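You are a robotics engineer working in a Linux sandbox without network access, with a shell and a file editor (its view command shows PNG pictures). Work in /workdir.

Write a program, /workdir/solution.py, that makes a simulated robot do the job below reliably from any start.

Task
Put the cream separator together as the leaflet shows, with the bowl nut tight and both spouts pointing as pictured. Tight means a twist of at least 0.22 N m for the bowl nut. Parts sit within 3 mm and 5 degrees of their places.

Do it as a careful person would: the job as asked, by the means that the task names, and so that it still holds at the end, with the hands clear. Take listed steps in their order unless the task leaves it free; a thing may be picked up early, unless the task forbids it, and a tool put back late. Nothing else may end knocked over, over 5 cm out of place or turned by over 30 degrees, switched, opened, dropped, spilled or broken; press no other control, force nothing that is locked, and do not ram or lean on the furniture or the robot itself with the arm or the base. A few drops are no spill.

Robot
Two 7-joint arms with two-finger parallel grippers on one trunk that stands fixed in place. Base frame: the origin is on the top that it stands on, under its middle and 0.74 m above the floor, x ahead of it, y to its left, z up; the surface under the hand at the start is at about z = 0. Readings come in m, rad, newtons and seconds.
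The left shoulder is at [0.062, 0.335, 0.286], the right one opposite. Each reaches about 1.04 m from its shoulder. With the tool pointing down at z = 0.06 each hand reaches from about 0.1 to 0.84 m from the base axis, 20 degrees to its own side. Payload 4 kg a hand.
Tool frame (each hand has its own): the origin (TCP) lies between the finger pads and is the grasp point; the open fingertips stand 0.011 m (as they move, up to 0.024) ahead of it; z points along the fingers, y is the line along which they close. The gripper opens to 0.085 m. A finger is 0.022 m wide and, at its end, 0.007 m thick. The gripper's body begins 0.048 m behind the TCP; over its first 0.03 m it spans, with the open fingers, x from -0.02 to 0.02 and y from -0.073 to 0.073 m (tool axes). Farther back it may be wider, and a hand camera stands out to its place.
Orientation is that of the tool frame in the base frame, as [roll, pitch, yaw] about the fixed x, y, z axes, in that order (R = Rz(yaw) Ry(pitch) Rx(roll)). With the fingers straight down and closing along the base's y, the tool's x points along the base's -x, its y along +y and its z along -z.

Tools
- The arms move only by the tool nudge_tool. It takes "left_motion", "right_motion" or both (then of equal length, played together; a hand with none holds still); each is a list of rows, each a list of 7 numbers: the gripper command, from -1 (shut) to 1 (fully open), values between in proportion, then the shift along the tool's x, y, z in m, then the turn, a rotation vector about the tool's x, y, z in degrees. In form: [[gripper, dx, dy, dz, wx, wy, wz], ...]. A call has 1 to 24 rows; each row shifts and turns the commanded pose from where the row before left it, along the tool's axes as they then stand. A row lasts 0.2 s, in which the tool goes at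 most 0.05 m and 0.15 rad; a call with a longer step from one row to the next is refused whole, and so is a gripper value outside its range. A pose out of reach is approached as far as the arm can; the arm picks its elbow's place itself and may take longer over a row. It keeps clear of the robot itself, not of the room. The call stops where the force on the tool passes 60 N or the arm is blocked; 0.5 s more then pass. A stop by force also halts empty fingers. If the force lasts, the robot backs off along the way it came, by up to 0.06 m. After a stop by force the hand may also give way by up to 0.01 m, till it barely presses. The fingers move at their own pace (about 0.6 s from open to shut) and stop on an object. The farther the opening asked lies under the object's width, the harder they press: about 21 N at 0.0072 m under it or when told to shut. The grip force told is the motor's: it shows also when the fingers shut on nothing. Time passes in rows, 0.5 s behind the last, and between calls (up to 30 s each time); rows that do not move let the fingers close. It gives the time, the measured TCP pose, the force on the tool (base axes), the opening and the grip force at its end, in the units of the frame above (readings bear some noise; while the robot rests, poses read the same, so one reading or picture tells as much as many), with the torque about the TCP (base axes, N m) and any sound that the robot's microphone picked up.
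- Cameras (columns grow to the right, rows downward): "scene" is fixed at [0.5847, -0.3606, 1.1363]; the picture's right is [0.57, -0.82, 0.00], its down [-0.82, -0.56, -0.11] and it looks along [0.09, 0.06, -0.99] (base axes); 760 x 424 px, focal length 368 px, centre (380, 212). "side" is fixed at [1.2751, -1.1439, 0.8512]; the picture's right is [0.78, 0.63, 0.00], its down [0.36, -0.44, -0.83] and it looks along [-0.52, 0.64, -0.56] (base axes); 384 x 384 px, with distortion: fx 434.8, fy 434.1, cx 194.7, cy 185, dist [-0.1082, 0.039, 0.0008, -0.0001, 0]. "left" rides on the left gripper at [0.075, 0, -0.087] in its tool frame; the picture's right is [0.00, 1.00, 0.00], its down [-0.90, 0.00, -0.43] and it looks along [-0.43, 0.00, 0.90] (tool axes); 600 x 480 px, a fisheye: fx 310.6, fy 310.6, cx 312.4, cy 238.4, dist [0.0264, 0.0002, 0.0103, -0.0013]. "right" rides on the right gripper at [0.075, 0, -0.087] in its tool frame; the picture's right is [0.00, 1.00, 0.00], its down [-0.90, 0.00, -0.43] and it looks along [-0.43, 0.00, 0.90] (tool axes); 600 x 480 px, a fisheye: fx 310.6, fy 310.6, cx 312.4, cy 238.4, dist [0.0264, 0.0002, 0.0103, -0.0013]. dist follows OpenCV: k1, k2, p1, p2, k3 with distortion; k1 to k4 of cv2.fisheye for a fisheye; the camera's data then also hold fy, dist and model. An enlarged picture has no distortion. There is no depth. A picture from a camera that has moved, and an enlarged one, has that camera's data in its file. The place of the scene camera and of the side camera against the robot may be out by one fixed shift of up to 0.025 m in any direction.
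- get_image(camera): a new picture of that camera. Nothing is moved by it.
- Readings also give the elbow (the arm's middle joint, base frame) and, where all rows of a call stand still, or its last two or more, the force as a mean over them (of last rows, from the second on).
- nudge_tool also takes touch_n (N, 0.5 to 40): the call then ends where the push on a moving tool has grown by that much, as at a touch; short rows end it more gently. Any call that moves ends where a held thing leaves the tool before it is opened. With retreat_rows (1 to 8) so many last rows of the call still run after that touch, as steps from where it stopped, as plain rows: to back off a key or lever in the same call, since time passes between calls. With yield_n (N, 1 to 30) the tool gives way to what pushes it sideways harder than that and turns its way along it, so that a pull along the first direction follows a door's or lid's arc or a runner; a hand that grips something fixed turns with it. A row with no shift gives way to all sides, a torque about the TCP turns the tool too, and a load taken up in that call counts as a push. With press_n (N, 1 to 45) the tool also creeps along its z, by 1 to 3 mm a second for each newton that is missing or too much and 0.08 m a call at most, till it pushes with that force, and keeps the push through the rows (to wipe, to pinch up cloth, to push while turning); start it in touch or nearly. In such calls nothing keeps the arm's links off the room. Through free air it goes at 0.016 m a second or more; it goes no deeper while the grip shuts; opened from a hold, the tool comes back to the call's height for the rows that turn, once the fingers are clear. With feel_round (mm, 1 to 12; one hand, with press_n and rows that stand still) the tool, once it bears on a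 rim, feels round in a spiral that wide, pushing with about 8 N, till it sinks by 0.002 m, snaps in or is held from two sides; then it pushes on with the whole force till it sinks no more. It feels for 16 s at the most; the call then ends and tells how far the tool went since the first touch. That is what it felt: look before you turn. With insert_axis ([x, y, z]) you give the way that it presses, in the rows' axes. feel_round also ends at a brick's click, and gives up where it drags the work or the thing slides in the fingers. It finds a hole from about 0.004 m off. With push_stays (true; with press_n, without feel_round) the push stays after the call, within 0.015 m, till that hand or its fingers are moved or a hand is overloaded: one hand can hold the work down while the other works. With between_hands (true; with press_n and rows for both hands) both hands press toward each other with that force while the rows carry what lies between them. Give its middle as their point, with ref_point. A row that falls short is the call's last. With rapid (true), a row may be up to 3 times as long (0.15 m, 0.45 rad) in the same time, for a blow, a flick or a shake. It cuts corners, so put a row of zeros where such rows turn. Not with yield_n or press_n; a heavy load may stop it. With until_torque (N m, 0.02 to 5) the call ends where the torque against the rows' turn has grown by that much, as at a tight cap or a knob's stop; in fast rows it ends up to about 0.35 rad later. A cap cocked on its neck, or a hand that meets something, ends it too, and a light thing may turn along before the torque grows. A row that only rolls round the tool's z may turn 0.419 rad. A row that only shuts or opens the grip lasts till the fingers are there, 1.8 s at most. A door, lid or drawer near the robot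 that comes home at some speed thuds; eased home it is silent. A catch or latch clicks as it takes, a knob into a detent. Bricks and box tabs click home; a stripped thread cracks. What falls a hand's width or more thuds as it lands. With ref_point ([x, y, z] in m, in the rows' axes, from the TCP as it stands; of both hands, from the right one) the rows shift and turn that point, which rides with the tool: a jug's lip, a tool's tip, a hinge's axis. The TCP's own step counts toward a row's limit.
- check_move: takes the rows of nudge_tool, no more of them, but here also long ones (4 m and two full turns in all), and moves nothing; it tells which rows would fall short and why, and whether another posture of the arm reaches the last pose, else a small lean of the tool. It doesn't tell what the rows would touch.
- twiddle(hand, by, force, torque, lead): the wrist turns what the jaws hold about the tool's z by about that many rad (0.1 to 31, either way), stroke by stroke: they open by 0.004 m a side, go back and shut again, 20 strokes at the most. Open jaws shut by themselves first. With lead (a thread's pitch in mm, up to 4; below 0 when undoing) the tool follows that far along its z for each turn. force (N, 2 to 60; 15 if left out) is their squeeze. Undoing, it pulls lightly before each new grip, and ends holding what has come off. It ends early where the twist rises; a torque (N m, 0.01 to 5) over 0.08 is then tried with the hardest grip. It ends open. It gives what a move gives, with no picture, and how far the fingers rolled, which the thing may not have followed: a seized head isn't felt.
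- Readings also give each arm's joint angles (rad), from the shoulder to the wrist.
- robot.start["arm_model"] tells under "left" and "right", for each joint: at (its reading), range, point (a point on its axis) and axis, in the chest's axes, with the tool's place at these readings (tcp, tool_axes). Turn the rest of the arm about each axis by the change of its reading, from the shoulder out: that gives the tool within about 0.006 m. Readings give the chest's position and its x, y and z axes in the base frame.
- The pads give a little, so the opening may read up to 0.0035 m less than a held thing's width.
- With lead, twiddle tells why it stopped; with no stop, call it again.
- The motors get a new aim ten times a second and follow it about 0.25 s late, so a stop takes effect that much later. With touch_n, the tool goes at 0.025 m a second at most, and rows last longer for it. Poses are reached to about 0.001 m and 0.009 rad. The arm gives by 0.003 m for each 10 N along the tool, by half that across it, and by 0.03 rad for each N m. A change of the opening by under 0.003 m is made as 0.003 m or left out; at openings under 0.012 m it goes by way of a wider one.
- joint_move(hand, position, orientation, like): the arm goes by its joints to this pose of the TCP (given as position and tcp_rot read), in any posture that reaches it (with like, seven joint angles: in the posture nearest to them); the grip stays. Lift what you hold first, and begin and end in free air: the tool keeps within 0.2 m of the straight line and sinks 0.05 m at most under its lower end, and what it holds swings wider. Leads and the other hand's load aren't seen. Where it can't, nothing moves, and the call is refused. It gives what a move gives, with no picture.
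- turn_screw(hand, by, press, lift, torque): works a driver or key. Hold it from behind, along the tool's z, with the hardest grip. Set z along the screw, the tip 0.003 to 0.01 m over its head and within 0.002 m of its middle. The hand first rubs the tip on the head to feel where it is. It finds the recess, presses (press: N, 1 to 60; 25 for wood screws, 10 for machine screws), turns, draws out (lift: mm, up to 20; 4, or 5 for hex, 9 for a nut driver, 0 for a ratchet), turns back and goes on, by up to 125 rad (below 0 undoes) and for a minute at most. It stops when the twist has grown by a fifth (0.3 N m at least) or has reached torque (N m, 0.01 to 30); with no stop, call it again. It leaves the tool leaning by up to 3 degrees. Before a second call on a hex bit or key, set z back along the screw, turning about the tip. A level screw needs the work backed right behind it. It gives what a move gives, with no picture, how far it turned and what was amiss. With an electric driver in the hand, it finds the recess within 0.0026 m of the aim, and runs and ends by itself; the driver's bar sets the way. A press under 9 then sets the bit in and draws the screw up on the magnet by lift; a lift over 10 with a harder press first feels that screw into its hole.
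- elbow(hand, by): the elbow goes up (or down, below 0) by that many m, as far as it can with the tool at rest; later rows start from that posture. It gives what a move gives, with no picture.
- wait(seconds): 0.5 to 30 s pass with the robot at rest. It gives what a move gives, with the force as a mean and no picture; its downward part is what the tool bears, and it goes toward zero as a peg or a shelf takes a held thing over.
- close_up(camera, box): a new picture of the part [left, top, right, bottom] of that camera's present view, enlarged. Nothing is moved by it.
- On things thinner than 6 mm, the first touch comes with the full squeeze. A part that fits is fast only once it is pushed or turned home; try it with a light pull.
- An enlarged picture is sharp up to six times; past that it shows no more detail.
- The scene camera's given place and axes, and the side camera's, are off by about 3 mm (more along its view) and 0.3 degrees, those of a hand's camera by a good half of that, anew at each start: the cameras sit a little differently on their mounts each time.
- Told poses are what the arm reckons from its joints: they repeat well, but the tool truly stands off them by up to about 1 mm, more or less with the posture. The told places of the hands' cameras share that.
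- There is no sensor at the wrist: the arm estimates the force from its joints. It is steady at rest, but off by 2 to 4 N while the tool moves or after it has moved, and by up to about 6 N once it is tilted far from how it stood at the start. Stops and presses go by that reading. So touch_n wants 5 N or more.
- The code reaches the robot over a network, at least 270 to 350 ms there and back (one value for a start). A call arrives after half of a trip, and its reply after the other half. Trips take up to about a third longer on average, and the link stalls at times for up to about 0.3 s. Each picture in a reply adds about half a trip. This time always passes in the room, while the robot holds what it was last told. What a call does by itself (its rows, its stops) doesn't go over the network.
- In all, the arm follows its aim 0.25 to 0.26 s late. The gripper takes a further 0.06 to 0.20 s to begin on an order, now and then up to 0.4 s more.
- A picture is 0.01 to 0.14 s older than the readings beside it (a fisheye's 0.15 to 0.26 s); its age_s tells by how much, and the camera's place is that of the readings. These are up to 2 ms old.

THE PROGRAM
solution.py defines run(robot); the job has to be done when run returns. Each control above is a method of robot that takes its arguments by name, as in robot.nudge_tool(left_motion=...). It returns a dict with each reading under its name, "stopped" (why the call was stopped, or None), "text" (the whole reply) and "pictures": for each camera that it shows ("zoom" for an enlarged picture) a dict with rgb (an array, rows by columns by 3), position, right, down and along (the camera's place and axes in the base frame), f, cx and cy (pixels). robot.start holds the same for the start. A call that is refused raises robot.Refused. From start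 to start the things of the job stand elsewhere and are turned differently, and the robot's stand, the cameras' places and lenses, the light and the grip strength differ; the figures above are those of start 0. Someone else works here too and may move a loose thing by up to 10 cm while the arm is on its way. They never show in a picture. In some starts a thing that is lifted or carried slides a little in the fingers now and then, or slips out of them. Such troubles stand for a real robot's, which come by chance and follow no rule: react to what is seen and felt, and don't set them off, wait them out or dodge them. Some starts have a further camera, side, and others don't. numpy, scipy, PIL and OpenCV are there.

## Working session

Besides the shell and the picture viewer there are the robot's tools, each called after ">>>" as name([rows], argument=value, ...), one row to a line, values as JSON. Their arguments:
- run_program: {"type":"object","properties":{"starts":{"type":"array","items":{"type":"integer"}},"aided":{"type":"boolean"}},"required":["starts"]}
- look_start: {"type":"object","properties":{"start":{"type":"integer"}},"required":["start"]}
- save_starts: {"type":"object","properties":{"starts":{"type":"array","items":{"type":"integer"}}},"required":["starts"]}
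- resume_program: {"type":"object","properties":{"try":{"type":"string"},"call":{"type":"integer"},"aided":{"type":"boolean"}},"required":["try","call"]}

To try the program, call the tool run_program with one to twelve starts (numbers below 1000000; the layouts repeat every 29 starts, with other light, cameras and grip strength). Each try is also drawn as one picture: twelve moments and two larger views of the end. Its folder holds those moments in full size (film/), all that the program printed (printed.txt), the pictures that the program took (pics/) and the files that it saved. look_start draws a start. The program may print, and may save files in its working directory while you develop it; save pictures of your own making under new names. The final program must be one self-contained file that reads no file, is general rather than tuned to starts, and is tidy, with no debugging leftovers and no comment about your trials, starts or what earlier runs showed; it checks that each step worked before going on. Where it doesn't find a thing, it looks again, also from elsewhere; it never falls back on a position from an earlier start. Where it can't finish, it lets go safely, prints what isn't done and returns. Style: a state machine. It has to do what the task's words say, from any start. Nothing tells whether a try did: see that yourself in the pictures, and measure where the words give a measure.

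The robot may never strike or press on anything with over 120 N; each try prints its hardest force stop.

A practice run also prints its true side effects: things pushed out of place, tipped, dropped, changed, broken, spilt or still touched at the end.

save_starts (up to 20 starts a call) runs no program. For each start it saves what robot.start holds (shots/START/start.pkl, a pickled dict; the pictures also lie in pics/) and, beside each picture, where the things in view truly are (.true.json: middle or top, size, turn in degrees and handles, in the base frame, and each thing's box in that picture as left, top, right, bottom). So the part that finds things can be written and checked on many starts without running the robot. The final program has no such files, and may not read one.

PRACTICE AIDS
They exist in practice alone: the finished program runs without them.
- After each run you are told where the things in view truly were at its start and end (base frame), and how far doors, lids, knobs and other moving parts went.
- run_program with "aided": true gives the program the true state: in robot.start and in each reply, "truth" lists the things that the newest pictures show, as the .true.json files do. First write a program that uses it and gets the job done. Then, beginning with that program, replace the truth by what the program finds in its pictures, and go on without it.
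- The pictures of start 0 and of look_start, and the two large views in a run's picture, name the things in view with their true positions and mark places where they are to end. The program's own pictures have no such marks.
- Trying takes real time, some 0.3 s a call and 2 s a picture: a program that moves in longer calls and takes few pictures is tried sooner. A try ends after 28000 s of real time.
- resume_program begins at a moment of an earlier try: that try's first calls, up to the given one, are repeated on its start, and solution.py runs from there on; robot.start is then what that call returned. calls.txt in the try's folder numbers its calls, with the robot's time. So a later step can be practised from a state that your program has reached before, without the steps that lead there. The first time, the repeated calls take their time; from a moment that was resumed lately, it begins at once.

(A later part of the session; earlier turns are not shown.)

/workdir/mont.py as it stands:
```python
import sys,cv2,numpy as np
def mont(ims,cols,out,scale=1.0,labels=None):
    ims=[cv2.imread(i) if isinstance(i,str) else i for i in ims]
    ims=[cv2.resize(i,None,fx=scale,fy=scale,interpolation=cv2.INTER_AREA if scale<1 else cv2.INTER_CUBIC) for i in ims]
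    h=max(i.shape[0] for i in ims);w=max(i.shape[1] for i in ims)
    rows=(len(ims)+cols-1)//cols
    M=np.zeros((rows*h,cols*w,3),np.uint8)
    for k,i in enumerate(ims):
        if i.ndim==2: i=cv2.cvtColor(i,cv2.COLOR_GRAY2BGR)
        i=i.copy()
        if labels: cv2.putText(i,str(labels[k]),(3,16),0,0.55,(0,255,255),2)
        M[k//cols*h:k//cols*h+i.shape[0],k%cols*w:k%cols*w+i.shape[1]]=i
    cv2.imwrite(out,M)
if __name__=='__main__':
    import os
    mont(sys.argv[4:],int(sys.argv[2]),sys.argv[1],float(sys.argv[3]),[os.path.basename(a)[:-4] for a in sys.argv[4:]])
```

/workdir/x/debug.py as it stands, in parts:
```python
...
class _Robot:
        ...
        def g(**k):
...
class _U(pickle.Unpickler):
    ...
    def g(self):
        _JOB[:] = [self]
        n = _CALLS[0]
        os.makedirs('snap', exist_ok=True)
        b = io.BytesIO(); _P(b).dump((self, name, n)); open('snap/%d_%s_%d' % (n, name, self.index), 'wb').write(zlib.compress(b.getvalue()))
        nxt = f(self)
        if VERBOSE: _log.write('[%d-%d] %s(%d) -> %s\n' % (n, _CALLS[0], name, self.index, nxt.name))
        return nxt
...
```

```bash
cd /workdir; cat src/b_parts.py src/c_hand.py
```

```text
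# ------------------------------------------------------------------- parts

def vessel(height, inside):
    """Cross-section of a part with a skirt, that stacks on the rim of the one below."""
    return [(55, 0), (58, 0), (58, 12), (53.8, 12), (53.8, height), (51.8, height), *inside, (55, 10)]


STAND = Shape([(0, 60), (54, 60), (54, 81.5), (48.8, 81.5), (48.8, 70), (12, 70), (12, 75.5), (0, 75.5)],
              rings=[(53.6, 81.5), (48.8, 81.5), (11.8, 75.5)], colour="red", patches=[(30, 70), (51, 81.5)])
BOTTOM = Shape([(0, 0), (31, 0), (31, 7), (25, 7), (25, 14), (23.5, 15), (8, 15), (8, 85), (6.4, 87), (0, 87)],
               rings=[(30.6, 7), (23.4, 15.2), (25, 14), (6.4, 86.8), (31, 1)], walls=[(8, 22, 72)],
               colour="steel", patches=[(17, 15)])
GASKET = Shape([(25.7, 0), (30.5, 0), (30.5, 4), (25.7, 4)],
               rings=[(30.4, 3.5), (26, 3.4), (25.6, 0.6), (30.4, 0.6)], colour="black", patches=[(28.2, 4)])
DISTRIBUTOR = Shape([(8.6, 0), (23.5, 0), (23.5, 2), (14, 12.4), (10.8, 12.4), (10.8, 42.5), (9.6, 44.5), (8.6, 44.5)],
                    rings=[(23.4, 2.2), (14, 12.4), (8.6, 44.4), (9.6, 44.5)], walls=[(10.8, 16, 40)],
                    colour="brass", patches=[(19, 7)])
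DISC = Shape([(22, 0), (24.5, 0), (24.5, 1.7), (14.4, 12), (11.4, 12), (11.4, 10.5)],
             rings=[(24.4, 1.7), (14.4, 12), (11.4, 12)], colour="steel", patches=[(19.5, 6.8)])
COPPER = Shape([(22, 0), (24.5, 0), (24.5, 2), (14.5, 12.5), (14.5, 24.7), (11.4, 24.7), (11.4, 10.5)],
               rings=[(24.4, 2), (14.4, 24.7), (11.4, 24.7)], colour="copper", patches=[(19.5, 7.3)])
HOOD = Shape([(26, 0), (30, 0), (30, 34), (18.6, 47.6), (18.6, 57.4), (8.6, 57.4), (8.6, 54), (15, 54), (15, 46),
              (26, 33)],
             rings=[(8.6, 57.4), (17.8, 57.4), (29.8, 33.8), (29.8, 0.8)], walls=[(29.9, 4, 30)],
             colour="steel", patches=[(13, 57.4), (24, 41.2)])
NUT = Shape([(8.4, 0), (17, 0), (17, 13), (15.8, 14.2), (8.4, 14.2)],
            rings=[(8.45, 14.1), (15.9, 14.1), (8.4, 0.3), (16.9, 1.2)], colour="brass", patches=[(12, 14.2)])
SKIM = Shape(vessel(46, [(51.8, 13), (38, 13), (34.7, 30.3), (32.8, 30.3), (35, 10)]),
             rings=[(51.7, 46), (53.6, 46), (34.7, 30.3), (32.8, 30.2), (57.5, 11.9)],
             colour="blue", patches=[(44, 13), (51.8, 38)])
CREAM = Shape(vessel(60, [(51.6, 12), (36, 12), (24, 34.8), (21.8, 34.8), (34, 10)]),
              rings=[(51.6, 60.2), (53.4, 60.2), (24, 34.8), (21.8, 34.6), (57.6, 2)],
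              colour="cream", patches=[(44, 12), (51.6, 50)])
CHAMBER = Shape(vessel(36, [(51.8, 11.5), (26, 11.5), (26, 15.3), (24, 15.3), (24, 11.5), (3.7, 11.5), (3.7, 10)]),
                rings=[(52, 35.5), (53.4, 36), (3.7, 11), (24.1, 15.2), (25.8, 15.1), (57, 13.9)],
                colour="steel", patches=[(38, 11.5)])
FLOAT = Shape([(0, 0), (22, 0), (22, 11), (6, 11), (6, 23), (0, 23)],
              rings=[(21.7, 11), (5.9, 22), (21.9, 3)], walls=[(6, 13, 21)], colour="white", patches=[(15, 11)])
TANK = Shape([(55, 0), (58, 0), (58, 12), (76.5, 35), (76.5, 69.6), (73.5, 69.6), (73.5, 36), (54, 11.5), (10.2, 11.5),
              (10.2, 31), (8, 31), (6, 25), (6, 10), (55, 10)],
             rings=[(73.5, 69.6), (76.5, 69.6), (54, 11.5), (10.2, 31), (8, 31)], colour="steel", patches=[(35, 11.5)])
PLUG = Shape([(0, 0), (5, 0), (5, 63), (11, 63), (11, 77), (8, 80), (0, 80)],
             rings=[(10.8, 76.2), (10.7, 62.8)], walls=[(11, 64, 75), (5, 22, 55)], colour="black", patches=[(5, 80)])

# Straight edges of the stand's base plate, with its front (away from the crank) along x.
PLATE = np.array([[(61.7, -62, 7), (61.7, 62, 7)], [(56, 67.8, 7), (-78, 67.8, 7)], [(56, -67.8, 7), (-78, -67.8, 7)],
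                  [(-84, -62, 7), (-84, -45, 7)], [(-84, 62, 7), (-84, 45, 7)]]) * MM
GEARS = np.array([(x, y, 100) for x in (-55, -70, -85) for y in (-42, -20, 0, 20, 42)]
                 + [(x, y, 95) for x in (-95, -120, -150) for y in (-45, 0, 45)]) * MM
TUBE = np.array([(62, 0, 20.5), (104, 0, 14.5)]) * MM
TUBE_RADIUS = 7.1 * MM


def tube_edges(eye):
    """The two sides of a spout's tube as the eye sees them, with the tube along x."""
    side = unit(np.cross(TUBE[1] - TUBE[0], eye - TUBE[0])) * TUBE_RADIUS
    return np.array([TUBE + side, TUBE - side])


COLOURS = {
    "red": lambda red, blue, light: red > 0.45,
    "copper": lambda red, blue, light: red > 0.35 and blue < -0.3,
    "brass": lambda red, blue, light: blue < -0.25,
    "steel": lambda red, blue, light: red < 0.45 and blue > -0.7,
    "white": lambda red, blue, light: red < 0.4 and blue > -0.5 and light > 4.2,
    "cream": lambda red, blue, light: red < 0.4 and blue < -0.1,
    "blue": lambda red, blue, light: blue > red + 0.1,
    "black": lambda red, blue, light: red < 0.45 and blue > -0.6 and light < 4.9,
}


@dataclass(frozen=True)
class Step:
    """One picture of the leaflet. Heights are those of the part's foot above the table, in mm."""
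    name: str
    shape: Shape
    seat: float             # where it ends
    gate: float = 0.0       # where it begins to fit closely
    guide: Shape = STAND    # what it is centred on
    width: float = 0.0      # thickness between the pads
    tips: float = 0.0       # height of the fingertips above its foot
    wall: float = 0.0       # radius of the wall, for a part that is taken by its wall
    lean: float = 0.0       # degrees by which the hand leans to pass the bowl's post
    tube: float = None      # degrees from the stand's front to the spout's tube


BASE = Step("stand", STAND, 0)
STEPS = [
    Step("bowl bottom", BOTTOM, 76.3, 96, width=16, tips=28),
    Step("gasket", GASKET, 82.5, 91, width=61, tips=-4, lean=-30),
    Step("distributor", DISTRIBUTOR, 90.5, 163, width=21.6, tips=17),
    *[Step(f"cone disc {n + 1}", DISC, 93 + 3 * n, 125, width=49, tips=-3) for n in range(6)],
    Step("top disc", COPPER, 111, 125, width=29, tips=14.5),
    Step("hood", HOOD, 86.5, 125, width=60, tips=18),
    Step("bowl nut", NUT, 144, 163, width=34, tips=3),
    Step("skim milk spout", SKIM, 71.5, 82, width=2, tips=34, wall=52.7, tube=-55),
    Step("cream spout", CREAM, 107.5, 118, SKIM, width=2, tips=42, wall=52.5, tube=55),
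    Step("float chamber", CHAMBER, 157.5, 168, CREAM, width=2, tips=19, wall=52.7),
    Step("float", FLOAT, 169, 174, CHAMBER, width=12, tips=13),
    Step("tank", TANK, 183.5, 194, CHAMBER, width=3, tips=46, wall=75),
    Step("plug", PLUG, 195, 215, TANK, width=22, tips=60),
]


# ------------------------------------------------------------------- hands

DOWN = np.diag([-1.0, 1.0, -1.0])
FULLY_OPEN = 85 * MM
CAMERA_IN_TOOL = np.array([0.075, 0.0, -0.087])


def attitude(yaw, lean=0.0):
    """Tool axes with the fingers down and the camera facing yaw; lean raises the camera's gaze."""
    return turn(UP, yaw) @ DOWN @ turn([0, 1, 0], -lean)


def tip_and_yaw(axes):
    """Tool axes as a tipping of the fingers (rotation vector) and a yaw within the wrist's range."""
    tip = swing(-UP, axes[:, 2])
    return Rotation.from_matrix(tip).as_rotvec(), wrap(bearing(-(tip.T @ axes)[:, 0]) - 137) + 137


def fingertips(width):
    """How far the fingertips stand ahead of the TCP at an opening."""
    return np.interp(width / MM, [16, 34, 49, 61, 85], [24.0, 23.0, 21.0, 18.4, 11.0]) * MM


def gripper_boxes(width):
    """The gripper at an opening as boxes in the tool's frame."""
    w, tip = width / 2 / MM, fingertips(width) / MM
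    one_side = [((-11, w, tip - 38), (11, w + 8, tip)),
                ((-14, w, tip - 46), (14, w + 22, tip - 34)),
                ((-18, w, tip - 62), (18, w + 33, tip - 44)),
                ((-20, 0, -110), (20, 62 + w / 4, tip - 68))]
    boxes = one_side + [((a, -e, c), (d, -b, f)) for (a, b, c), (d, e, f) in one_side]
    return np.array(boxes + [((-60, -40, -130), (45, 40, -76)), ((60, -16, -110), (92, 16, -72))]) * MM


class Interrupted(Exception):
    """A move ended early."""


class Hand:
    """One arm with its gripper and its camera."""

    def __init__(self, robot, side):
        self.robot, self.side = robot, side
        self.mount = np.zeros(6)
        self.lens = robot.start["pictures"][side]
        self.read(robot.start)
        self.lens_axes = self.axes.T @ np.array([self.lens[k] for k in ("right", "down", "along")]).T
        self.opening = FULLY_OPEN

    def read(self, reply):
        self.place = np.array(reply[f"{self.side}_position"], float)
        self.axes = Rotation.from_euler("xyz", reply[f"{self.side}_tcp_rot"]).as_matrix()
        self.width = reply[f"{self.side}_width"]
        self.force = np.array(reply[f"{self.side}_ft_force"], float)
        self.torque = np.array(reply[f"{self.side}_wrist_torque"], float)
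        self.joints = np.array(reply[f"{self.side}_joint angles"], float)
        self.reply = reply
        return reply["stopped"] if "stopped" in reply else None

    @property
    def yaw(self):
        return tip_and_yaw(self.axes)[1]

    def row(self, shift=(0, 0, 0), rotation=(0, 0, 0)):
        return [float(np.clip(2 * self.opening / FULLY_OPEN - 1, -1, 1)), *map(float, shift), *map(float, rotation)]

    def rows(self, stops, pace):
        """Rows that lead through the stops (place, axes) at up to pace metres a row."""
        rows, place, axes = [], self.place, self.axes
        for goal, goal_axes in stops:
            start, (tip, yaw), (goal_tip, goal_yaw) = place, tip_and_yaw(axes), tip_and_yaw(goal_axes)
            angle = np.hypot(np.radians(goal_yaw - yaw), np.linalg.norm(goal_tip - tip))
            count = int(max(np.linalg.norm(goal - place) / pace, angle / 0.12)) + 1
            for share in np.arange(1, count + 1) / count:
                next_place = start + share * (goal - start)
                next_axes = (Rotation.from_rotvec(tip + share * (goal_tip - tip)).as_matrix()
                             @ attitude(yaw + share * (goal_yaw - yaw)))
                rows.append(self.row((next_place - place) @ axes,
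                                     Rotation.from_matrix(axes.T @ next_axes).as_rotvec(degrees=True)))
                place, axes = next_place, next_axes
        return rows

    def play(self, rows, **options):
        """Plays rows; gives the reason if they were stopped."""
        for first in range(0, len(rows), 24):
            stop = self.read(self.robot.nudge_tool(**{f"{self.side}_motion": rows[first:first + 24]}, **options))
            if stop:
                return stop
        return None

    def travel(self, *stops, pace=0.04):
        """Moves through free air."""
        stop = self.play(self.rows(stops, pace) + [self.row()])
        if stop:
            raise Interrupted(stop)

    def settle(self, place, axes, within=0.35 * MM):
        """Moves to a pose and corrects until the readings are there."""
        for _ in range(4):
            twist = Rotation.from_matrix(self.axes.T @ axes).magnitude()
            if np.linalg.norm(place - self.place) < within and twist < 0.012:
                break
            self.travel((place, axes), pace=0.02)

    def feel(self, place, pace=3 * MM, force=6.0):
        """Moves to a place unless it touches something; tells whether it did."""
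        return bool(self.play(self.rows([(place, self.axes)], pace), touch_n=force))

    def grip(self, opening):
        self.opening = float(np.clip(opening, 0, FULLY_OPEN))
        self.play([self.row()])

    def rest(self, seconds=0.5):
        self.read(self.robot.wait(seconds=seconds))

    def stance(self, target, axes, distance, slant=15.0):
        """The place from which the camera sees the target at a distance, slant degrees off the tool's z."""
        return target - axes @ (CAMERA_IN_TOOL + distance * turn([0, 1, 0], -slant) @ UP)

    def picture(self, centre, radius):
        """An enlarged picture of what lies within the radius of a point."""
        right, down, along = (self.axes @ self.lens_axes).T
        camera = Camera({**self.lens, "position": self.place + self.axes @ CAMERA_IN_TOOL,
                         "right": right, "down": down, "along": along}, self.mount)
        uv = camera.pixels(centre + radius * np.vstack([camera.axes.T[:2], -camera.axes.T[:2]]))
        side = int(np.clip(np.ptp(uv, axis=0).max(), 90, camera.size.min()))
        corner = np.clip((uv.min(0) + uv.max(0) - side) / 2, 0, camera.size - side).astype(int)
        reply = self.robot.close_up(camera=self.side, box=[*corner.tolist(), *(corner + side).tolist()])
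        return reply["pictures"]["zoom"]

    def view(self, centre, radius):
        picture = self.picture(centre, radius)
        place, axes, boxes = self.place, self.axes, gripper_boxes(self.width)[[0, 1, 4, 5]]
        boxes += np.array([-1.5 * MM, 1.5 * MM])[:, None]
        return View(picture, self.mount,
                    lambda points, eye: in_boxes((points - place) @ axes, (eye - place) @ axes, boxes))
```

```bash
cd /workdir; cat src/d_table.py src/e_job.py
```

```text
# ------------------------------------------------------------------- table

LEVELS = np.array([0.0, 10.0, 22.5]) * MM   # the table, the trays, the pegs
SHAPES = {step.shape: sum(other.shape is step.shape for other in STEPS) or 1 for step in [BASE, *STEPS]}


@dataclass(eq=False)
class Part:
    """A part that has been seen. Its turn is the bearing of a spout's tube or of the stand's front."""
    shape: Shape
    pose: Pose
    turn: float = 0.0

    @property
    def middle(self):
        return self.pose.along(self.shape.height / 2)

    @property
    def extent(self):
        """Radius about its axis within which all of it lies."""
        return TUBE[1, 0] + TUBE_RADIUS if self.shape in (SKIM, CREAM) else self.shape.radius

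    def points(self):
        """Points all over it."""
        t = np.linspace(0, 2 * np.pi, int(12 + 600 * self.shape.radius), endpoint=False)
        rings = [np.stack([r * np.cos(t), r * np.sin(t), np.full_like(t, z)], 1) for r, z in self.shape.section]
        if self.shape is STAND:
            rings.append(GEARS)
        if self.shape in (SKIM, CREAM):
            rings += [np.linspace(*TUBE, 8) + np.array([0.003, y, TUBE_RADIUS]) for y in (-TUBE_RADIUS, TUBE_RADIUS)]
        return self.pose.foot + np.vstack(rings) @ (swing(UP, self.pose.axis) @ turn(UP, self.turn)).T


def credit(view, shape, pose):
    """How well a picture bears out a part at a pose: its edges' support, less for a wrong colour
    and for a part that shows only in part."""
    frame = swing(UP, pose.axis)
    points = pose.foot + shape.outline((view.eye - pose.foot) @ frame)[0] @ frame.T
    tint = view.tint(shape, pose)
    coloured = tint is not None and COLOURS[shape.colour](*tint)
    return pose.support * min(1.0, view.clear(points).mean() + 0.25) * (1.0 if coloured else 0.6)


def measure_turn(view, part, behind=()):
    """Measures the bearing of a spout's tube or of the stand's front; tells whether it showed."""
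    lines = PLATE if part.shape is STAND else tube_edges
    behind = [(part.shape, part.pose), *behind]
    rough, _ = view.best_turn(lines, part.pose, np.arange(0, 360, 1.5), behind)
    if part.shape is STAND:
        back = np.linspace((-76, -55, 7), (-76, 55, 7), 12) * MM
        rough = max((rough, rough + 180), key=lambda angle: log_colour(
            sample(view.rgb, view.pixels(part.pose.foot + back @ turn(UP, angle).T)))[0])
    angle, share = view.best_turn(lines, part.pose, rough + np.arange(-3, 3.1, 0.25), behind)
    if share > 0.3:
        part.turn = wrap(angle)
    return share > 0.3


def recognise(views, wanted, known):
    """The wanted parts (shape: count) that the pictures show, clear of the known ones and of each other."""
    candidates = []
    for shape, count in wanted.items():
        for view in views:
            for pose in view.search(shape, LEVELS[:1] if shape is STAND else LEVELS, 2 + min(count, 6)):
                candidates.append((credit(view, shape, pose), Part(shape, pose), view))
    found = []
    for merit, part, view in sorted(candidates, key=lambda c: -c[0]):
        taken = sum(other.shape is part.shape for other in found)
        free = all(apart(part.middle, other.middle) > 0.75 * max(part.shape.radius, other.shape.radius) + 5 * MM
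                   for other in [*known, *found])
        if merit > 0.5 and free and taken < wanted[part.shape]:
            if part.shape in (STAND, SKIM, CREAM):
                measure_turn(view, part)
            found.append(part)
    return found


def clearance(points, place, axes, opening):
    """The least gap between the points and a gripper that comes straight down to a pose."""
    points = points[np.hypot(*(points - place)[:, :2].T) < 0.16]
    gaps = [1.0]
    for drop in np.arange(0, 0.081, 0.02):
        local = (points - place - drop * UP) @ axes
        for low, high in gripper_boxes(opening):
            outside = np.maximum(low - local, local - high)
            gap = np.linalg.norm(np.maximum(outside, 0), axis=1) + np.minimum(outside.max(1), 0)
            gaps.append(gap.min(initial=1.0))
    return min(gaps)


def headroom(points, start, end, radius):
    """The height above which something of this radius, under a gripper, passes from start to end."""
    way = (end - start)[:2]
    share = np.clip((points - start)[:, :2] @ way / max(way @ way, 1e-9), 0, 1)
    off = np.linalg.norm((points - start)[:, :2] - share[:, None] * way, axis=1)
    return float(np.max(points[:, 2] - 1.5 * np.maximum(off - radius, 0), initial=0.04))


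# ----------------------------------------------------------- state machine

PARKS = {"right": (np.array([0.48, -0.50, 0.36]), attitude(135)), "left": (np.array([0.40, 0.40, 0.36]), attitude(135))}
SHOULDERS = {"right": np.array([0.062, -0.335, 0.286]), "left": np.array([0.062, 0.335, 0.286])}
POSTURES = {"right": [0.53, 0.33, 1.13, 1.45, -0.3, 1.55, -2.56], "left": [0.36, 0.66, -0.38, 0.99, 0.23, 1.53, 2.46]}
SURVEY = [("right", -0.62), ("right", -0.41), ("right", -0.19), ("left", 0.0), ("left", 0.21)]
YAW_RANGE = (15, 275)


class State(Enum):
    PREPARE = auto()
    SURVEY = auto()
    CALIBRATE = auto()
    CHOOSE = auto()
    LOCATE = auto()
    SEARCH = auto()
    PICK = auto()
    READ_SOCKET = auto()
    CARRY = auto()
    ALIGN = auto()
    INSERT = auto()
    TIGHTEN = auto()
    RELEASE = auto()
    VERIFY = auto()
    GIVE_UP = auto()
    FINISH = auto()
    END = auto()


@dataclass
class Grasp:
    """How a hand takes a part, and the yaw that it will have at the stand."""
    hand: Hand
    yaw: float
    side: int
    final_yaw: float


def reaches(hand, place, axes):
    wrist = place - 0.31 * axes[:, 2]
    return np.linalg.norm(wrist - SHOULDERS[hand.side]) < 0.72


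class Assembly:
    def __init__(self, robot):
        self.robot = robot
        self.right, self.left = Hand(robot, "right"), Hand(robot, "left")
        self.hand = self.right
        self.loose, self.built = [], []
        self.index = 0
        self.tries = Counter()
        self.part = self.grasp = self.held = None
        self.key = None

    def run(self, state=State.PREPARE):
        while state is not State.END:
            self.tries[state] += 1
            state = getattr(self, state.name.lower())()

    # -- what is where

    @property
    def step(self):
        return STEPS[self.index]

    @property
    def stand(self):
        return self.built[0]

    def obstacles(self, but=None):
        return np.vstack([part.points() for part in self.built + self.loose if part is not but] + [np.zeros((1, 3))])

    def seat_of(self, step, height=None):
        """The place of a part's foot on the stand, or at a height above the table."""
        guide_step, guide = next((s, p) for s, p in zip([BASE, *STEPS], self.built) if s.shape is step.guide)
        return guide.pose.foot + UP * ((step.seat if height is None else height) - guide_step.seat) * MM

    def held_pose(self):
        hand = self.hand
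        return Pose(hand.place + hand.axes @ self.held.foot, hand.axes @ self.held.axis, self.held.support)

    # -- moving about

    def use(self, hand):
        if hand is not self.hand:
            self.fly(*PARKS[self.hand.side])
            self.hand = hand

    def fly(self, place, axes):
        """Takes the working hand to a pose, over everything on the way."""
        hand, radius = self.hand, 0.055
        hang = 0.03
        if self.held is not None:
            foot = self.held_pose().foot
            hang = max(hang, hand.place[2] - foot[2])
            radius = max(radius, apart(foot, hand.place) + self.part.extent + 0.01)
        level = headroom(self.obstacles(self.part if self.held else None), hand.place, place, radius) + hang + 0.015
        stops = [(at_height(hand.place, level), hand.axes)] if hand.place[2] < level else []
        stops += [(at_height(place, level), axes)] if place[2] < level else []
        hand.travel(*stops, (place, axes), pace=0.04 if self.held is None else 0.025)

    def look_at(self, part, yaw, distance=None):
        """A picture of a part from above."""
        axes = attitude(yaw)
        top = part.pose.along(part.shape.height)
        place = self.hand.stance(top, axes, distance or max(0.14, 2.0 * part.extent))
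        place[2] = max(place[2], headroom(self.obstacles(), place, place, 0.055) + 0.035)
        self.fly(place, axes)
        return self.hand.view(part.middle, 1.1 * np.hypot(part.extent, part.shape.height / 3) + 0.008)

    def grasp_pose(self, pose, yaw, side):
        """The pose of the TCP for taking the present step's part, which is at a pose."""
        step, axes = self.step, attitude(yaw, self.step.lean)
        tips = pose.along(step.tips * MM) + side * step.wall * MM * axes[:, 1]
        return tips - fingertips(step.width * MM) * axes[:, 2], axes

    def plan(self, part):
        """The grasp with the most room that an arm can bring to the stand."""
        step, others, options = self.step, self.obstacles(part), []
        seat = self.seat_of(step)
        above = Pose(at_height(seat, max(p.pose.foot[2] + p.shape.height for p in self.built) + 0.02))
        for hand in (self.right, self.left):
            for yaw in range(YAW_RANGE[0], YAW_RANGE[1] + 1, 13):
                for side in (1, -1) if step.wall else (0,):
                    place, axes = self.grasp_pose(part.pose, yaw, side)
                    if not reaches(hand, place + 0.08 * UP, axes):
                        continue
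                    finals = [yaw] if step.tube is None else \
                        yaw + wrap(self.stand.turn + step.tube - part.turn) + np.array([-360, 0, 360])
                    room = clearance(others, place, axes, (step.width + 16) * MM)
                    for final in finals:
                        if YAW_RANGE[0] <= final <= YAW_RANGE[1] and reaches(hand, *self.grasp_pose(above, final, side)):
                            merit = min(room, 0.012) - 0.004 * (hand is self.left) - 2e-5 * abs(final - 180)
                            options.append((merit, Grasp(hand, yaw, side, final)))
        return max(options, key=lambda option: option[0], default=(0, None))[1]

    # -- states

    def prepare(self):
        for hand in (self.right, self.left):
            hand.travel((at_height(hand.place, max(hand.place[2], 0.40)), hand.axes))
            place, _ = PARKS[hand.side]
            if abs(hand.joints[6] - POSTURES[hand.side][6]) > 2:
                hand.read(self.robot.joint_move(hand=hand.side, position=at_height(place, 0.40).tolist(),
                                                orientation=[np.pi, 0, np.pi], like=POSTURES[hand.side]))
        self.left.travel(PARKS["left"])
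        return State.SURVEY

    def survey(self):
        views = []
        for side, y in SURVEY:
            self.use(self.right if side == "right" else self.left)
            self.hand.travel((self.hand.stance(np.array([0.55, y, 0]), attitude(90), 0.42, 5), attitude(90)))
            views += [self.hand.view(np.array([x, y, 0.02]), 0.17) for x in (0.45, 0.65)]
        found = recognise(views, SHAPES, [])
        self.built = [part for part in found if part.shape is STAND]
        self.loose = [part for part in found if part.shape is not STAND]
        return State.CALIBRATE if self.built else State.GIVE_UP

    def calibrate(self):
        self.use(self.right)
        stand, sightings = self.stand, []
        for yaw, distance in ((20, 0.18), (110, 0.18), (190, 0.29), (270, 0.18)):
            view = self.look_at(stand, yaw, distance)
            pose = view.fit(STAND, [stand.pose], reach=0.01, lean=0.3)
            sightings.append((view, pose.along(STAND.height)))
        change, misfit = solve_mount(sightings, STAND.height)
        self.right.mount += change
        view = self.look_at(stand, 270, 0.2)
        view = self.hand.view(stand.middle, 0.115)
        stand.pose = view.fit(STAND, [stand.pose], reach=0.01, lean=0.3)
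        measure_turn(view, stand)
        note('mount', self.right.mount * 1e3, misfit * 1e3, 'stand', stand.pose.foot * 1e3, stand.turn)
        return State.CHOOSE

    def choose(self):
        if self.index == len(STEPS):
            return State.FINISH
        parts = [part for part in self.loose if part.shape is self.step.shape]
        if not parts:
            return State.SEARCH
        self.part = min(parts, key=lambda part: apart(part.pose.foot, self.stand.pose.foot))
        return State.LOCATE

    def locate(self):
        step, part = self.step, self.part
        self.grasp = grasp = self.plan(part)
        if grasp is None:
            return State.GIVE_UP
        self.use(grasp.hand)
        hand = self.hand
        hand.opening = FULLY_OPEN
        place, axes = self.grasp_pose(part.pose, grasp.yaw, grasp.side)
        self.fly(place + UP * (part.shape.height - step.tips * MM + 0.03 + 0.6 * step.wall * MM), axes)
        view = hand.view(part.middle, 1.1 * np.hypot(part.extent, part.shape.height / 3) + 0.012)
        pose = view.fit(part.shape, [part.pose], reach=0.012, depth=0.012, lean=2.0)
        note('located', step.name, hand.side, grasp.yaw, grasp.side, grasp.final_yaw, (pose.foot - part.pose.foot) * 1e3, pose.foot * 1e3, pose.tilt, pose.support)
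        if credit(view, part.shape, pose) < 0.45:
            return State.SEARCH
        part.pose = pose
        if step.tube is not None:
            measure_turn(view, part)
        return State.PICK

    def search(self):
        return State.GIVE_UP

    def pick(self):
        step, part, hand = self.step, self.part, self.hand
        place, axes = self.grasp_pose(part.pose, self.grasp.yaw, self.grasp.side)
        hand.opening = min((step.width + 16) * MM, FULLY_OPEN)
        above = place + UP * (part.shape.height - step.tips * MM + 0.012)
        hand.travel((above, axes))
        hand.settle(above, axes, 0.6 * MM)
        if hand.feel(place, 4 * MM):
            note('touched', hand.reply['stopped'], (hand.place - place) * 1e3)
            return State.GIVE_UP
        hand.settle(place, axes, 0.6 * MM)
        hand.grip(0)
        note('gripped', hand.width * 1e3, (hand.place - place) * 1e3, hand.force)
        if abs(hand.width - step.width * MM) > 5 * MM:
            return State.GIVE_UP
        centred = (part.pose.foot - hand.place) @ hand.axes
        centred[1] = -self.grasp.side * step.wall * MM
        self.held = Pose(centred, part.pose.axis @ hand.axes)
        self.key = part.turn - hand.yaw
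        self.loose.remove(part)
        for _ in range(6 if step.shape is GASKET else 0):
            stop = hand.play(hand.rows([(hand.place + 0.004 * UP, hand.axes)], 0.004)); note('lift', hand.place * 1e3, hand.width * 1e3, hand.force, stop)
            hand.picture(part.pose.foot, 0.05)
        hand.travel((hand.place + 0.03 * UP, hand.axes), pace=0.008)
        return State.READ_SOCKET if part.shape is BOTTOM else State.CARRY

    def read_socket(self):
        hand, other = self.right, self.left
        self.fly(at_height(hand.place, 0.26), hand.axes)
        hand.travel((np.array([0.52, -0.30, 0.30]), attitude(90, 60)))
        pose = self.held_pose()
        axes = attitude(270, 70)
        other.travel((other.stance(pose.foot, axes, 0.20, 15), axes))
        view = other.view(pose.foot, 0.045)
        pose = view.fit(BOTTOM, [pose], reach=0.01, depth=0.008)
        frame = swing(hand.axes @ -UP, pose.axis) @ hand.axes @ DOWN
        self.key, clear = view.square_turn(pose.foot, frame, 8 * MM)
        note('key', self.key, clear, pose.support, other.joints, hand.joints)
        other.travel(PARKS["left"])
        self.grasp.final_yaw = 180 + wrap(self.stand.turn - self.key, 90)
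        hand.travel((hand.place, attitude(135)))
        return State.CARRY

    def pose_for(self, foot):
        """The pose of the TCP that puts the held part upright, with its foot at a place."""
        axes = attitude(self.grasp.final_yaw, self.step.lean)
        axes = swing(axes @ self.held.axis, UP) @ axes
        return foot - axes @ self.held.foot, axes

    def hover(self):
        """Height (mm) at which the held part's foot is just clear of what it goes over."""
        step = self.step
        if step.guide is STAND and step.shape is not BOTTOM:
            return 170.0
        return step.gate + 7

    def carry(self):
        step, hand = self.step, self.hand
        if step.tube is not None:
            self.grasp.final_yaw += wrap(self.stand.turn + step.tube - self.key - self.grasp.final_yaw)
        guide = next(part for part in self.built if part.shape is step.guide)
        place, axes = self.pose_for(self.seat_of(step, self.hover()))
        top = guide.pose.along(guide.shape.height)
        if step.wall:
            place = at_height(hand.stance(top, axes, 0.2, 6), place[2] + 0.02)
        self.fly(place, axes)
        view = hand.view(top, guide.shape.radius + 0.012)
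        behind = [(part.shape, part.pose) for part in self.built if part is not guide] + [(step.shape, self.held_pose())]
        pose = view.fit(guide.shape, [guide.pose], lean=0.5, behind=behind)
        note('guide', (pose.foot - guide.pose.foot) * 1e3, pose.support)
        if pose.support > 0.5:
            guide.pose = pose
        return State.ALIGN

    def align(self):
        step, hand = self.step, self.hand
        place, axes = self.pose_for(self.seat_of(step, self.hover()))
        hand.travel((at_height(place, hand.place[2]), axes), (place, axes), pace=0.02)
        guess = self.held_pose()
        view = hand.view(guess.along(step.shape.height / 2), 1.15 * np.hypot(step.shape.radius, step.shape.height / 3) + 0.005)
        pose = view.fit(step.shape, [guess], reach=0.006, depth=0.005, slack=2 * MM, lean=3.0)
        note('held', ((pose.foot - guess.foot) @ hand.axes) * 1e3, pose.tilt, pose.support, hand.width * 1e3)
        if pose.support < 0.4:
            return State.GIVE_UP
        self.held = Pose((pose.foot - hand.place) @ hand.axes, pose.axis @ hand.axes, pose.support)
        hand.settle(*self.pose_for(self.seat_of(step, self.hover())))
        return State.INSERT

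    def insert(self):
        step, hand = self.step, self.hand
        touched = False
        if self.hover() > step.gate + 12:
            gate = self.pose_for(self.seat_of(step, step.gate + 5))
            touched = hand.feel(gate[0], 4 * MM)
            if not touched:
                hand.settle(*gate)
        if not touched:
            touched = hand.feel(self.pose_for(self.seat_of(step, step.seat - 8))[0], 1.5 * MM)
        miss = self.held_pose().foot - self.seat_of(step)
        note('inserted', touched, miss * 1e3, hand.force, hand.torque)
        if miss[2] > 8 * MM and step.shape is BOTTOM:
            hand.play([hand.row()] * 4, press_n=10, feel_round=3)
            note('felt', hand.reply['text'][:400], (self.held_pose().foot - self.seat_of(step)) * 1e3)
        return State.TIGHTEN if step.shape is NUT else State.RELEASE

    def tighten(self):
        hand = self.hand
        for _ in range(3):
            hand.read(self.robot.twiddle(hand=hand.side, by=31, lead=2.0, torque=0.3))
            note('twiddle', hand.reply['text'], (self.held_pose().foot - self.seat_of(self.step)) * 1e3)
            if hand.reply['stopped']: break
        return State.RELEASE

    def release(self):
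        step, hand, part = self.step, self.hand, self.part
        hand.grip((step.width + 11) * MM)
        part.pose = Pose(self.seat_of(step))
        self.held = None
        self.built.append(part)
        rise = headroom(self.obstacles(), hand.place, hand.place, 0.055) + 0.04 - hand.place[2]
        hand.travel((hand.place + max(rise, 0.02) * UP, hand.axes), pace=0.012)
        hand.opening = FULLY_OPEN
        return State.VERIFY

    def verify(self):
        step, part = self.step, self.part
        self.use(self.right)
        view = self.look_at(part, np.clip(self.hand.yaw, 60, 240))
        pose = view.fit(part.shape, [part.pose], reach=0.008, depth=0.012, lean=5.0, behind=[(p.shape, p.pose) for p in self.built[1:2] if p is not part])
        if step.tube is not None:
            part.pose, old = pose, part.pose
            measure_turn(view, part)
            part.pose = old
        note('verify', step.name, (pose.foot - part.pose.foot) * 1e3, pose.tilt, pose.support, part.turn)
        part.pose = pose
        self.index += 1
        return State.CHOOSE

    def give_up(self):
        print("Not done:", ", ".join(step.name for step in STEPS[self.index:]))
        return State.END

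    def finish(self):
        self.fly(*PARKS[self.hand.side])
        return State.END


def run(robot):
    Assembly(robot).run()
```

```bash
cd /workdir; cat x/e3.py x/e2.py; ls runs; ls runs/017* runs/017*/pics | head -60; cat runs/017*/log.txt; ls start0 start0/pics
```

```text
def run(robot):
    job, _ = resumed(robot)
    h, l = job.right, job.left; pose = job.part.pose
    axes = attitude(90); width = 61
    place = lambda tips: pose.along(tips * MM) - fingertips(width * MM) * axes[:, 2]
    h.opening = 0.075
    h.travel((at_height(h.place, 0.12), h.axes), (at_height(place(0), 0.12), axes))
    A = attitude(285, 55)
    l.travel((np.array([0.55, 0.1, 0.25]), A), (np.array([0.655, -0.08, 0.2]), A), (np.array([0.655, -0.15, 0.125]), A))
    note(l.place, l.joints)
    shot = lambda s: (l.picture(pose.foot + 0.01 * UP, 0.05), note(s, h.place * 1e3, h.width * 1e3, h.reply['right_grip_force'], h.force))
    for tips, ask in ((-9, 58), (-9, 54)):
        h.travel((place(tips) + 0.02 * UP, axes)); h.settle(place(tips) + 0.02 * UP, axes); h.settle(place(tips), axes)
        shot('open'); h.grip(ask * MM); shot('shut')
        for k in range(4):
            stop = h.play(h.rows([(h.place + 0.0025 * UP, axes)], 0.001)); shot('lift %s' % stop)
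        h.play(h.rows([(place(tips) + 0.002 * UP, axes)], 0.003)) if h.width > 0.059 else None
        h.grip(0.075)
def trial(job, shape, pose, width, tips, lean, ask, yaw=158, n=4):
    h = job.right; axes = attitude(yaw, lean)
    place = lambda p: p.along(tips * MM) - fingertips(width * MM) * axes[:, 2]
    h.opening = (width + 14) * MM
    h.travel((at_height(h.place, max(h.place[2], 0.085)), h.axes), (at_height(place(pose), 0.085), axes))
    v = h.view(pose.foot, 0.045); pose = v.fit(shape, [pose], reach=0.008, lean=2)
    h.travel((place(pose) + 0.015 * UP, axes)); h.settle(place(pose) + 0.015 * UP, axes); h.settle(place(pose), axes)
    h.grip(ask * MM); out = [h.width * 1e3, h.reply['right_grip_force']]
    low = h.place; held = (pose.foot - h.place) @ h.axes
    stop = h.play(h.rows([(low + 0.006 * UP, axes)], 0.003)); ws = [h.width * 1e3]; tl = []
    for k in range(n):
        if stop or h.width * 1e3 < width - 3: break
        h.rest(3); ws.append(h.width * 1e3)
        if k in (0, n - 1):
            v = h.view(pose.foot, 0.045); p = v.fit(shape, [Pose(h.place + h.axes @ held)], lean=15)
            tl.append((np.degrees(p.axis @ (attitude(yaw)[:, :2])).round(1), ((p.foot - h.place - h.axes @ held) * 1e3).round(1), round(p.support, 2)))
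    note('tips', tips, 'lean', lean, 'ask', ask, np.array(out), np.array(ws), tl, stop)
    h.play(h.rows([(low + 0.001 * UP, axes)], 0.003)); h.grip((width + 14) * MM)
    return pose
def run(robot):
    job, _ = resumed(robot)
    disc = min((p for p in job.loose if p.shape is DISC), key=lambda p: -p.pose.foot[1] + p.pose.foot[0])
    pose = job.part.pose
    for tips, lean, ask in ((-6, 0, 59.5), (-6, 0, 58), (-4, -30, 59.5), (-6, 0, 54)):
        pose = trial(job, GASKET, pose, 61, tips, lean, ask)
    pose = disc.pose
    for tips, lean, ask in ((-4, 0, 47.5), (-4, 0, 45.5), (-4, 0, 0)):
        pose = trial(job, DISC, pose, 49, tips, lean, ask)
003_start1
004_start1
005_start1
006_start1
007_start1
008_start1
009_start1
010_start13
010_start2
010_start22
010_start5
012_start1
013_start10
013_start13
013_start4
013_start7
014_start1
015_start1
016_start1
017_start1
runs/017_start1:
calls.txt
film
film.png
log.txt
pics
printed.txt
solution.py

runs/017_start1/pics:
076_zoom.json
076_zoom.png
091_zoom.json
091_zoom.png
093_zoom.json
093_zoom.png
096_zoom.json
096_zoom.png
098_zoom.json
098_zoom.png
100_zoom.json
100_zoom.png
102_zoom.json
102_zoom.png
115_zoom.json
115_zoom.png
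117_zoom.json
117_zoom.png
119_zoom.json
119_zoom.png
121_zoom.json
121_zoom.png
123_zoom.json
123_zoom.png
126_zoom.json
126_zoom.png
[61] [ 0.65 -0.15  0.12] [ 0.55  0.99  0.25  1.35 -1.62  0.84 -1.07]
[71] open [ 652.9 -333.    31.1] 75.20 0.10 [ 1.  -1.4  0.4]
[73] shut [ 652.8 -333.1   31.2] 60.80 6.80 [ 1.  -1.5  0.5]
[75] lift None [ 653.1 -333.2   34.2] 58.20 0.90 [-0.1 -0.9  0.4]
[77] lift None [ 652.9 -333.3   35.7] 59.50 4.30 [-0.5 -0.4  1. ]
[78]    STOP nudge_tool stopped in row 3 (right hand): the held thing left the tool; the commanded pose is now the measured one
[79] lift stopped in row 3 (right hand): the held thing left the tool; the commanded pose is now the measured one [ 652.7 -333.3   37.9] 59.50 3.60 [-1.1 -1.3  0.6]
[81] lift None [ 652.8 -333.4   40.2] 59.50 3.90 [ 0.4 -0.8  0.1]
[92] open [ 653.3 -333.3   31.4] 74.90 0.20 [-1.7 -2.9  0.9]
[94] shut [ 653.3 -333.2   31.5] 60.50 26.40 [-1.5 -2.8  0.9]
[96] lift None [ 653.5 -332.9   33.9] 56.00 12.50 [-1.2 -0.9  1.5]
[98] lift None [ 653.4 -333.2   35.6] 57.90 18.30 [-1.1 -1.6 -0.3]
[100] lift None [ 653.2 -333.    38.5] 60.20 25.50 [ 0.4 -1.7  0.7]
[101]    STOP nudge_tool stopped in row 3 (right hand): the held thing left the tool; the commanded pose is now the measured one
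[102] lift stopped in row 3 (right hand): the held thing left the tool; the commanded pose is now the measured one [ 653.5 -333.2   41.2] 56.00 6.20 [ 0.  -1.   0.6]
start0:
pics

start0/pics:
000_left.json
000_left.png
000_right.json
000_right.png
000_scene.json
000_scene.png
000_side.json
000_side.png
```

View /workdir/start0/pics/000_scene.png

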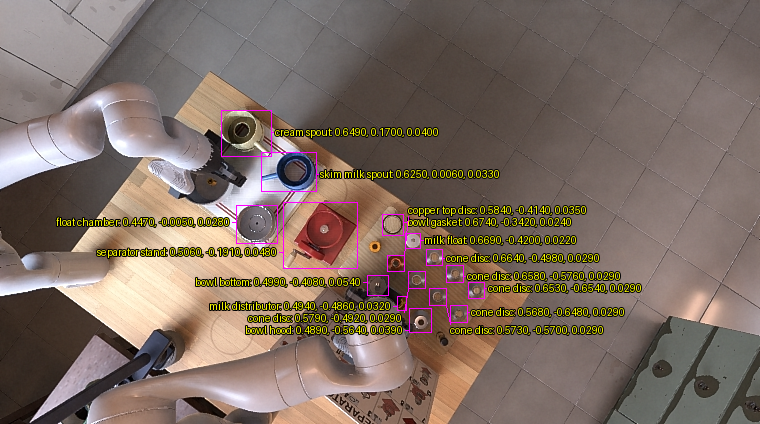

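```bash
cd /workdir; python3 mont.py v/g.png 3 0.8 runs/017_start1/pics/{091,093,096,098,100,102,115,117,119,121,123,126}_zoom.png; python3 -c "
from PIL import Image; print(Image.open('/workdir/v/g.png').size)"; cat shots/1/pics/000_scene.true.json | head -80
```

```text
(1440, 1920)
{"time_s": 0.0, "things": [{"name": "separator stand", "centre": [0.5, -0.19, 0.048], "size": [0.136, 0.21, 0.096], "yaw": 90.0, "tilt": 0, "foot_top_z": [0.0, 0.096], "box": [358, 131, 414, 222]}, {"name": "bowl bottom", "centre": [0.48, -0.402, 0.054], "size": [0.062, 0.062, 0.087], "yaw": 86.0, "tilt": 0, "foot_top_z": [0.01, 0.097], "box": [291, 154, 316, 180]}, {"name": "bowl gasket", "centre": [0.654, -0.335, 0.024], "size": [0.061, 0.061, 0.004], "yaw": 86.0, "tilt": 0, "foot_top_z": [0.022, 0.026], "box": [313, 224, 338, 248]}, {"name": "milk distributor", "centre": [0.475, -0.48, 0.032], "size": [0.047, 0.047, 0.044], "yaw": 86.0, "tilt": 0, "foot_top_z": [0.01, 0.055], "box": [264, 156, 283, 174]}, {"name": "cone disc", "centre": [0.555, -0.563, 0.029], "size": [0.049, 0.049, 0.012], "yaw": 86.0, "tilt": 0, "foot_top_z": [0.023, 0.035], "box": [226, 183, 246, 202]}, {"name": "cone disc", "centre": [0.55, -0.641, 0.029], "size": [0.049, 0.049, 0.012], "yaw": 86.0, "tilt": 0, "foot_top_z": [0.023, 0.035], "box": [195, 180, 215, 199]}, {"name": "cone disc", "centre": [0.56, -0.485, 0.029], "size": [0.049, 0.049, 0.012], "yaw": 86.0, "tilt": 0, "foot_top_z": [0.023, 0.035], "box": [257, 186, 277, 205]}, {"name": "cone disc", "centre": [0.635, -0.646, 0.029], "size": [0.049, 0.049, 0.012], "yaw": 86.0, "tilt": 0, "foot_top_z": [0.023, 0.035], "box": [189, 212, 209, 232]}, {"name": "cone disc", "centre": [0.64, -0.568, 0.029], "size": [0.049, 0.049, 0.012], "yaw": 86.0, "tilt": 0, "foot_top_z":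 [0.023, 0.035], "box": [220, 216, 241, 235]}, {"name": "cone disc", "centre": [0.645, -0.491, 0.029], "size": [0.049, 0.049, 0.012], "yaw": 86.0, "tilt": 0, "foot_top_z": [0.023, 0.035], "box": [252, 219, 272, 239]}, {"name": "copper top disc", "centre": [0.565, -0.407, 0.035], "size": [0.049, 0.049, 0.024], "yaw": 86.0, "tilt": 0, "foot_top_z": [0.023, 0.048], "box": [289, 190, 308, 209]}, {"name": "bowl hood", "centre": [0.47, -0.558, 0.039], "size": [0.06, 0.06, 0.058], "yaw": 86.0, "tilt": 0, "foot_top_z": [0.01, 0.068], "box": [228, 146, 255, 173]}, {"name": "skim milk spout", "centre": [0.619, 0.003, 0.033], "size": [0.165, 0.116, 0.046], "yaw": 143.0, "tilt": 0, "foot_top_z": [0.01, 0.056], "box": [433, 202, 486, 260]}, {"name": "cream spout", "centre": [0.623, 0.168, 0.04], "size": [0.165, 0.116, 0.06], "yaw": -90.0, "tilt": 0, "foot_top_z": [0.01, 0.07], "box": [497, 208, 569, 258]}, {"name": "float chamber", "centre": [0.443, -0.029, 0.028], "size": [0.116, 0.116, 0.036], "yaw": 95.0, "tilt": 0, "foot_top_z": [0.01, 0.046], "box": [429, 137, 467, 183]}, {"name": "milk float", "centre": [0.649, -0.413, 0.022], "size": [0.044, 0.044, 0.023], "yaw": 86.0, "tilt": 0, "foot_top_z": [0.01, 0.033], "box": [285, 224, 303, 242]}]}
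```

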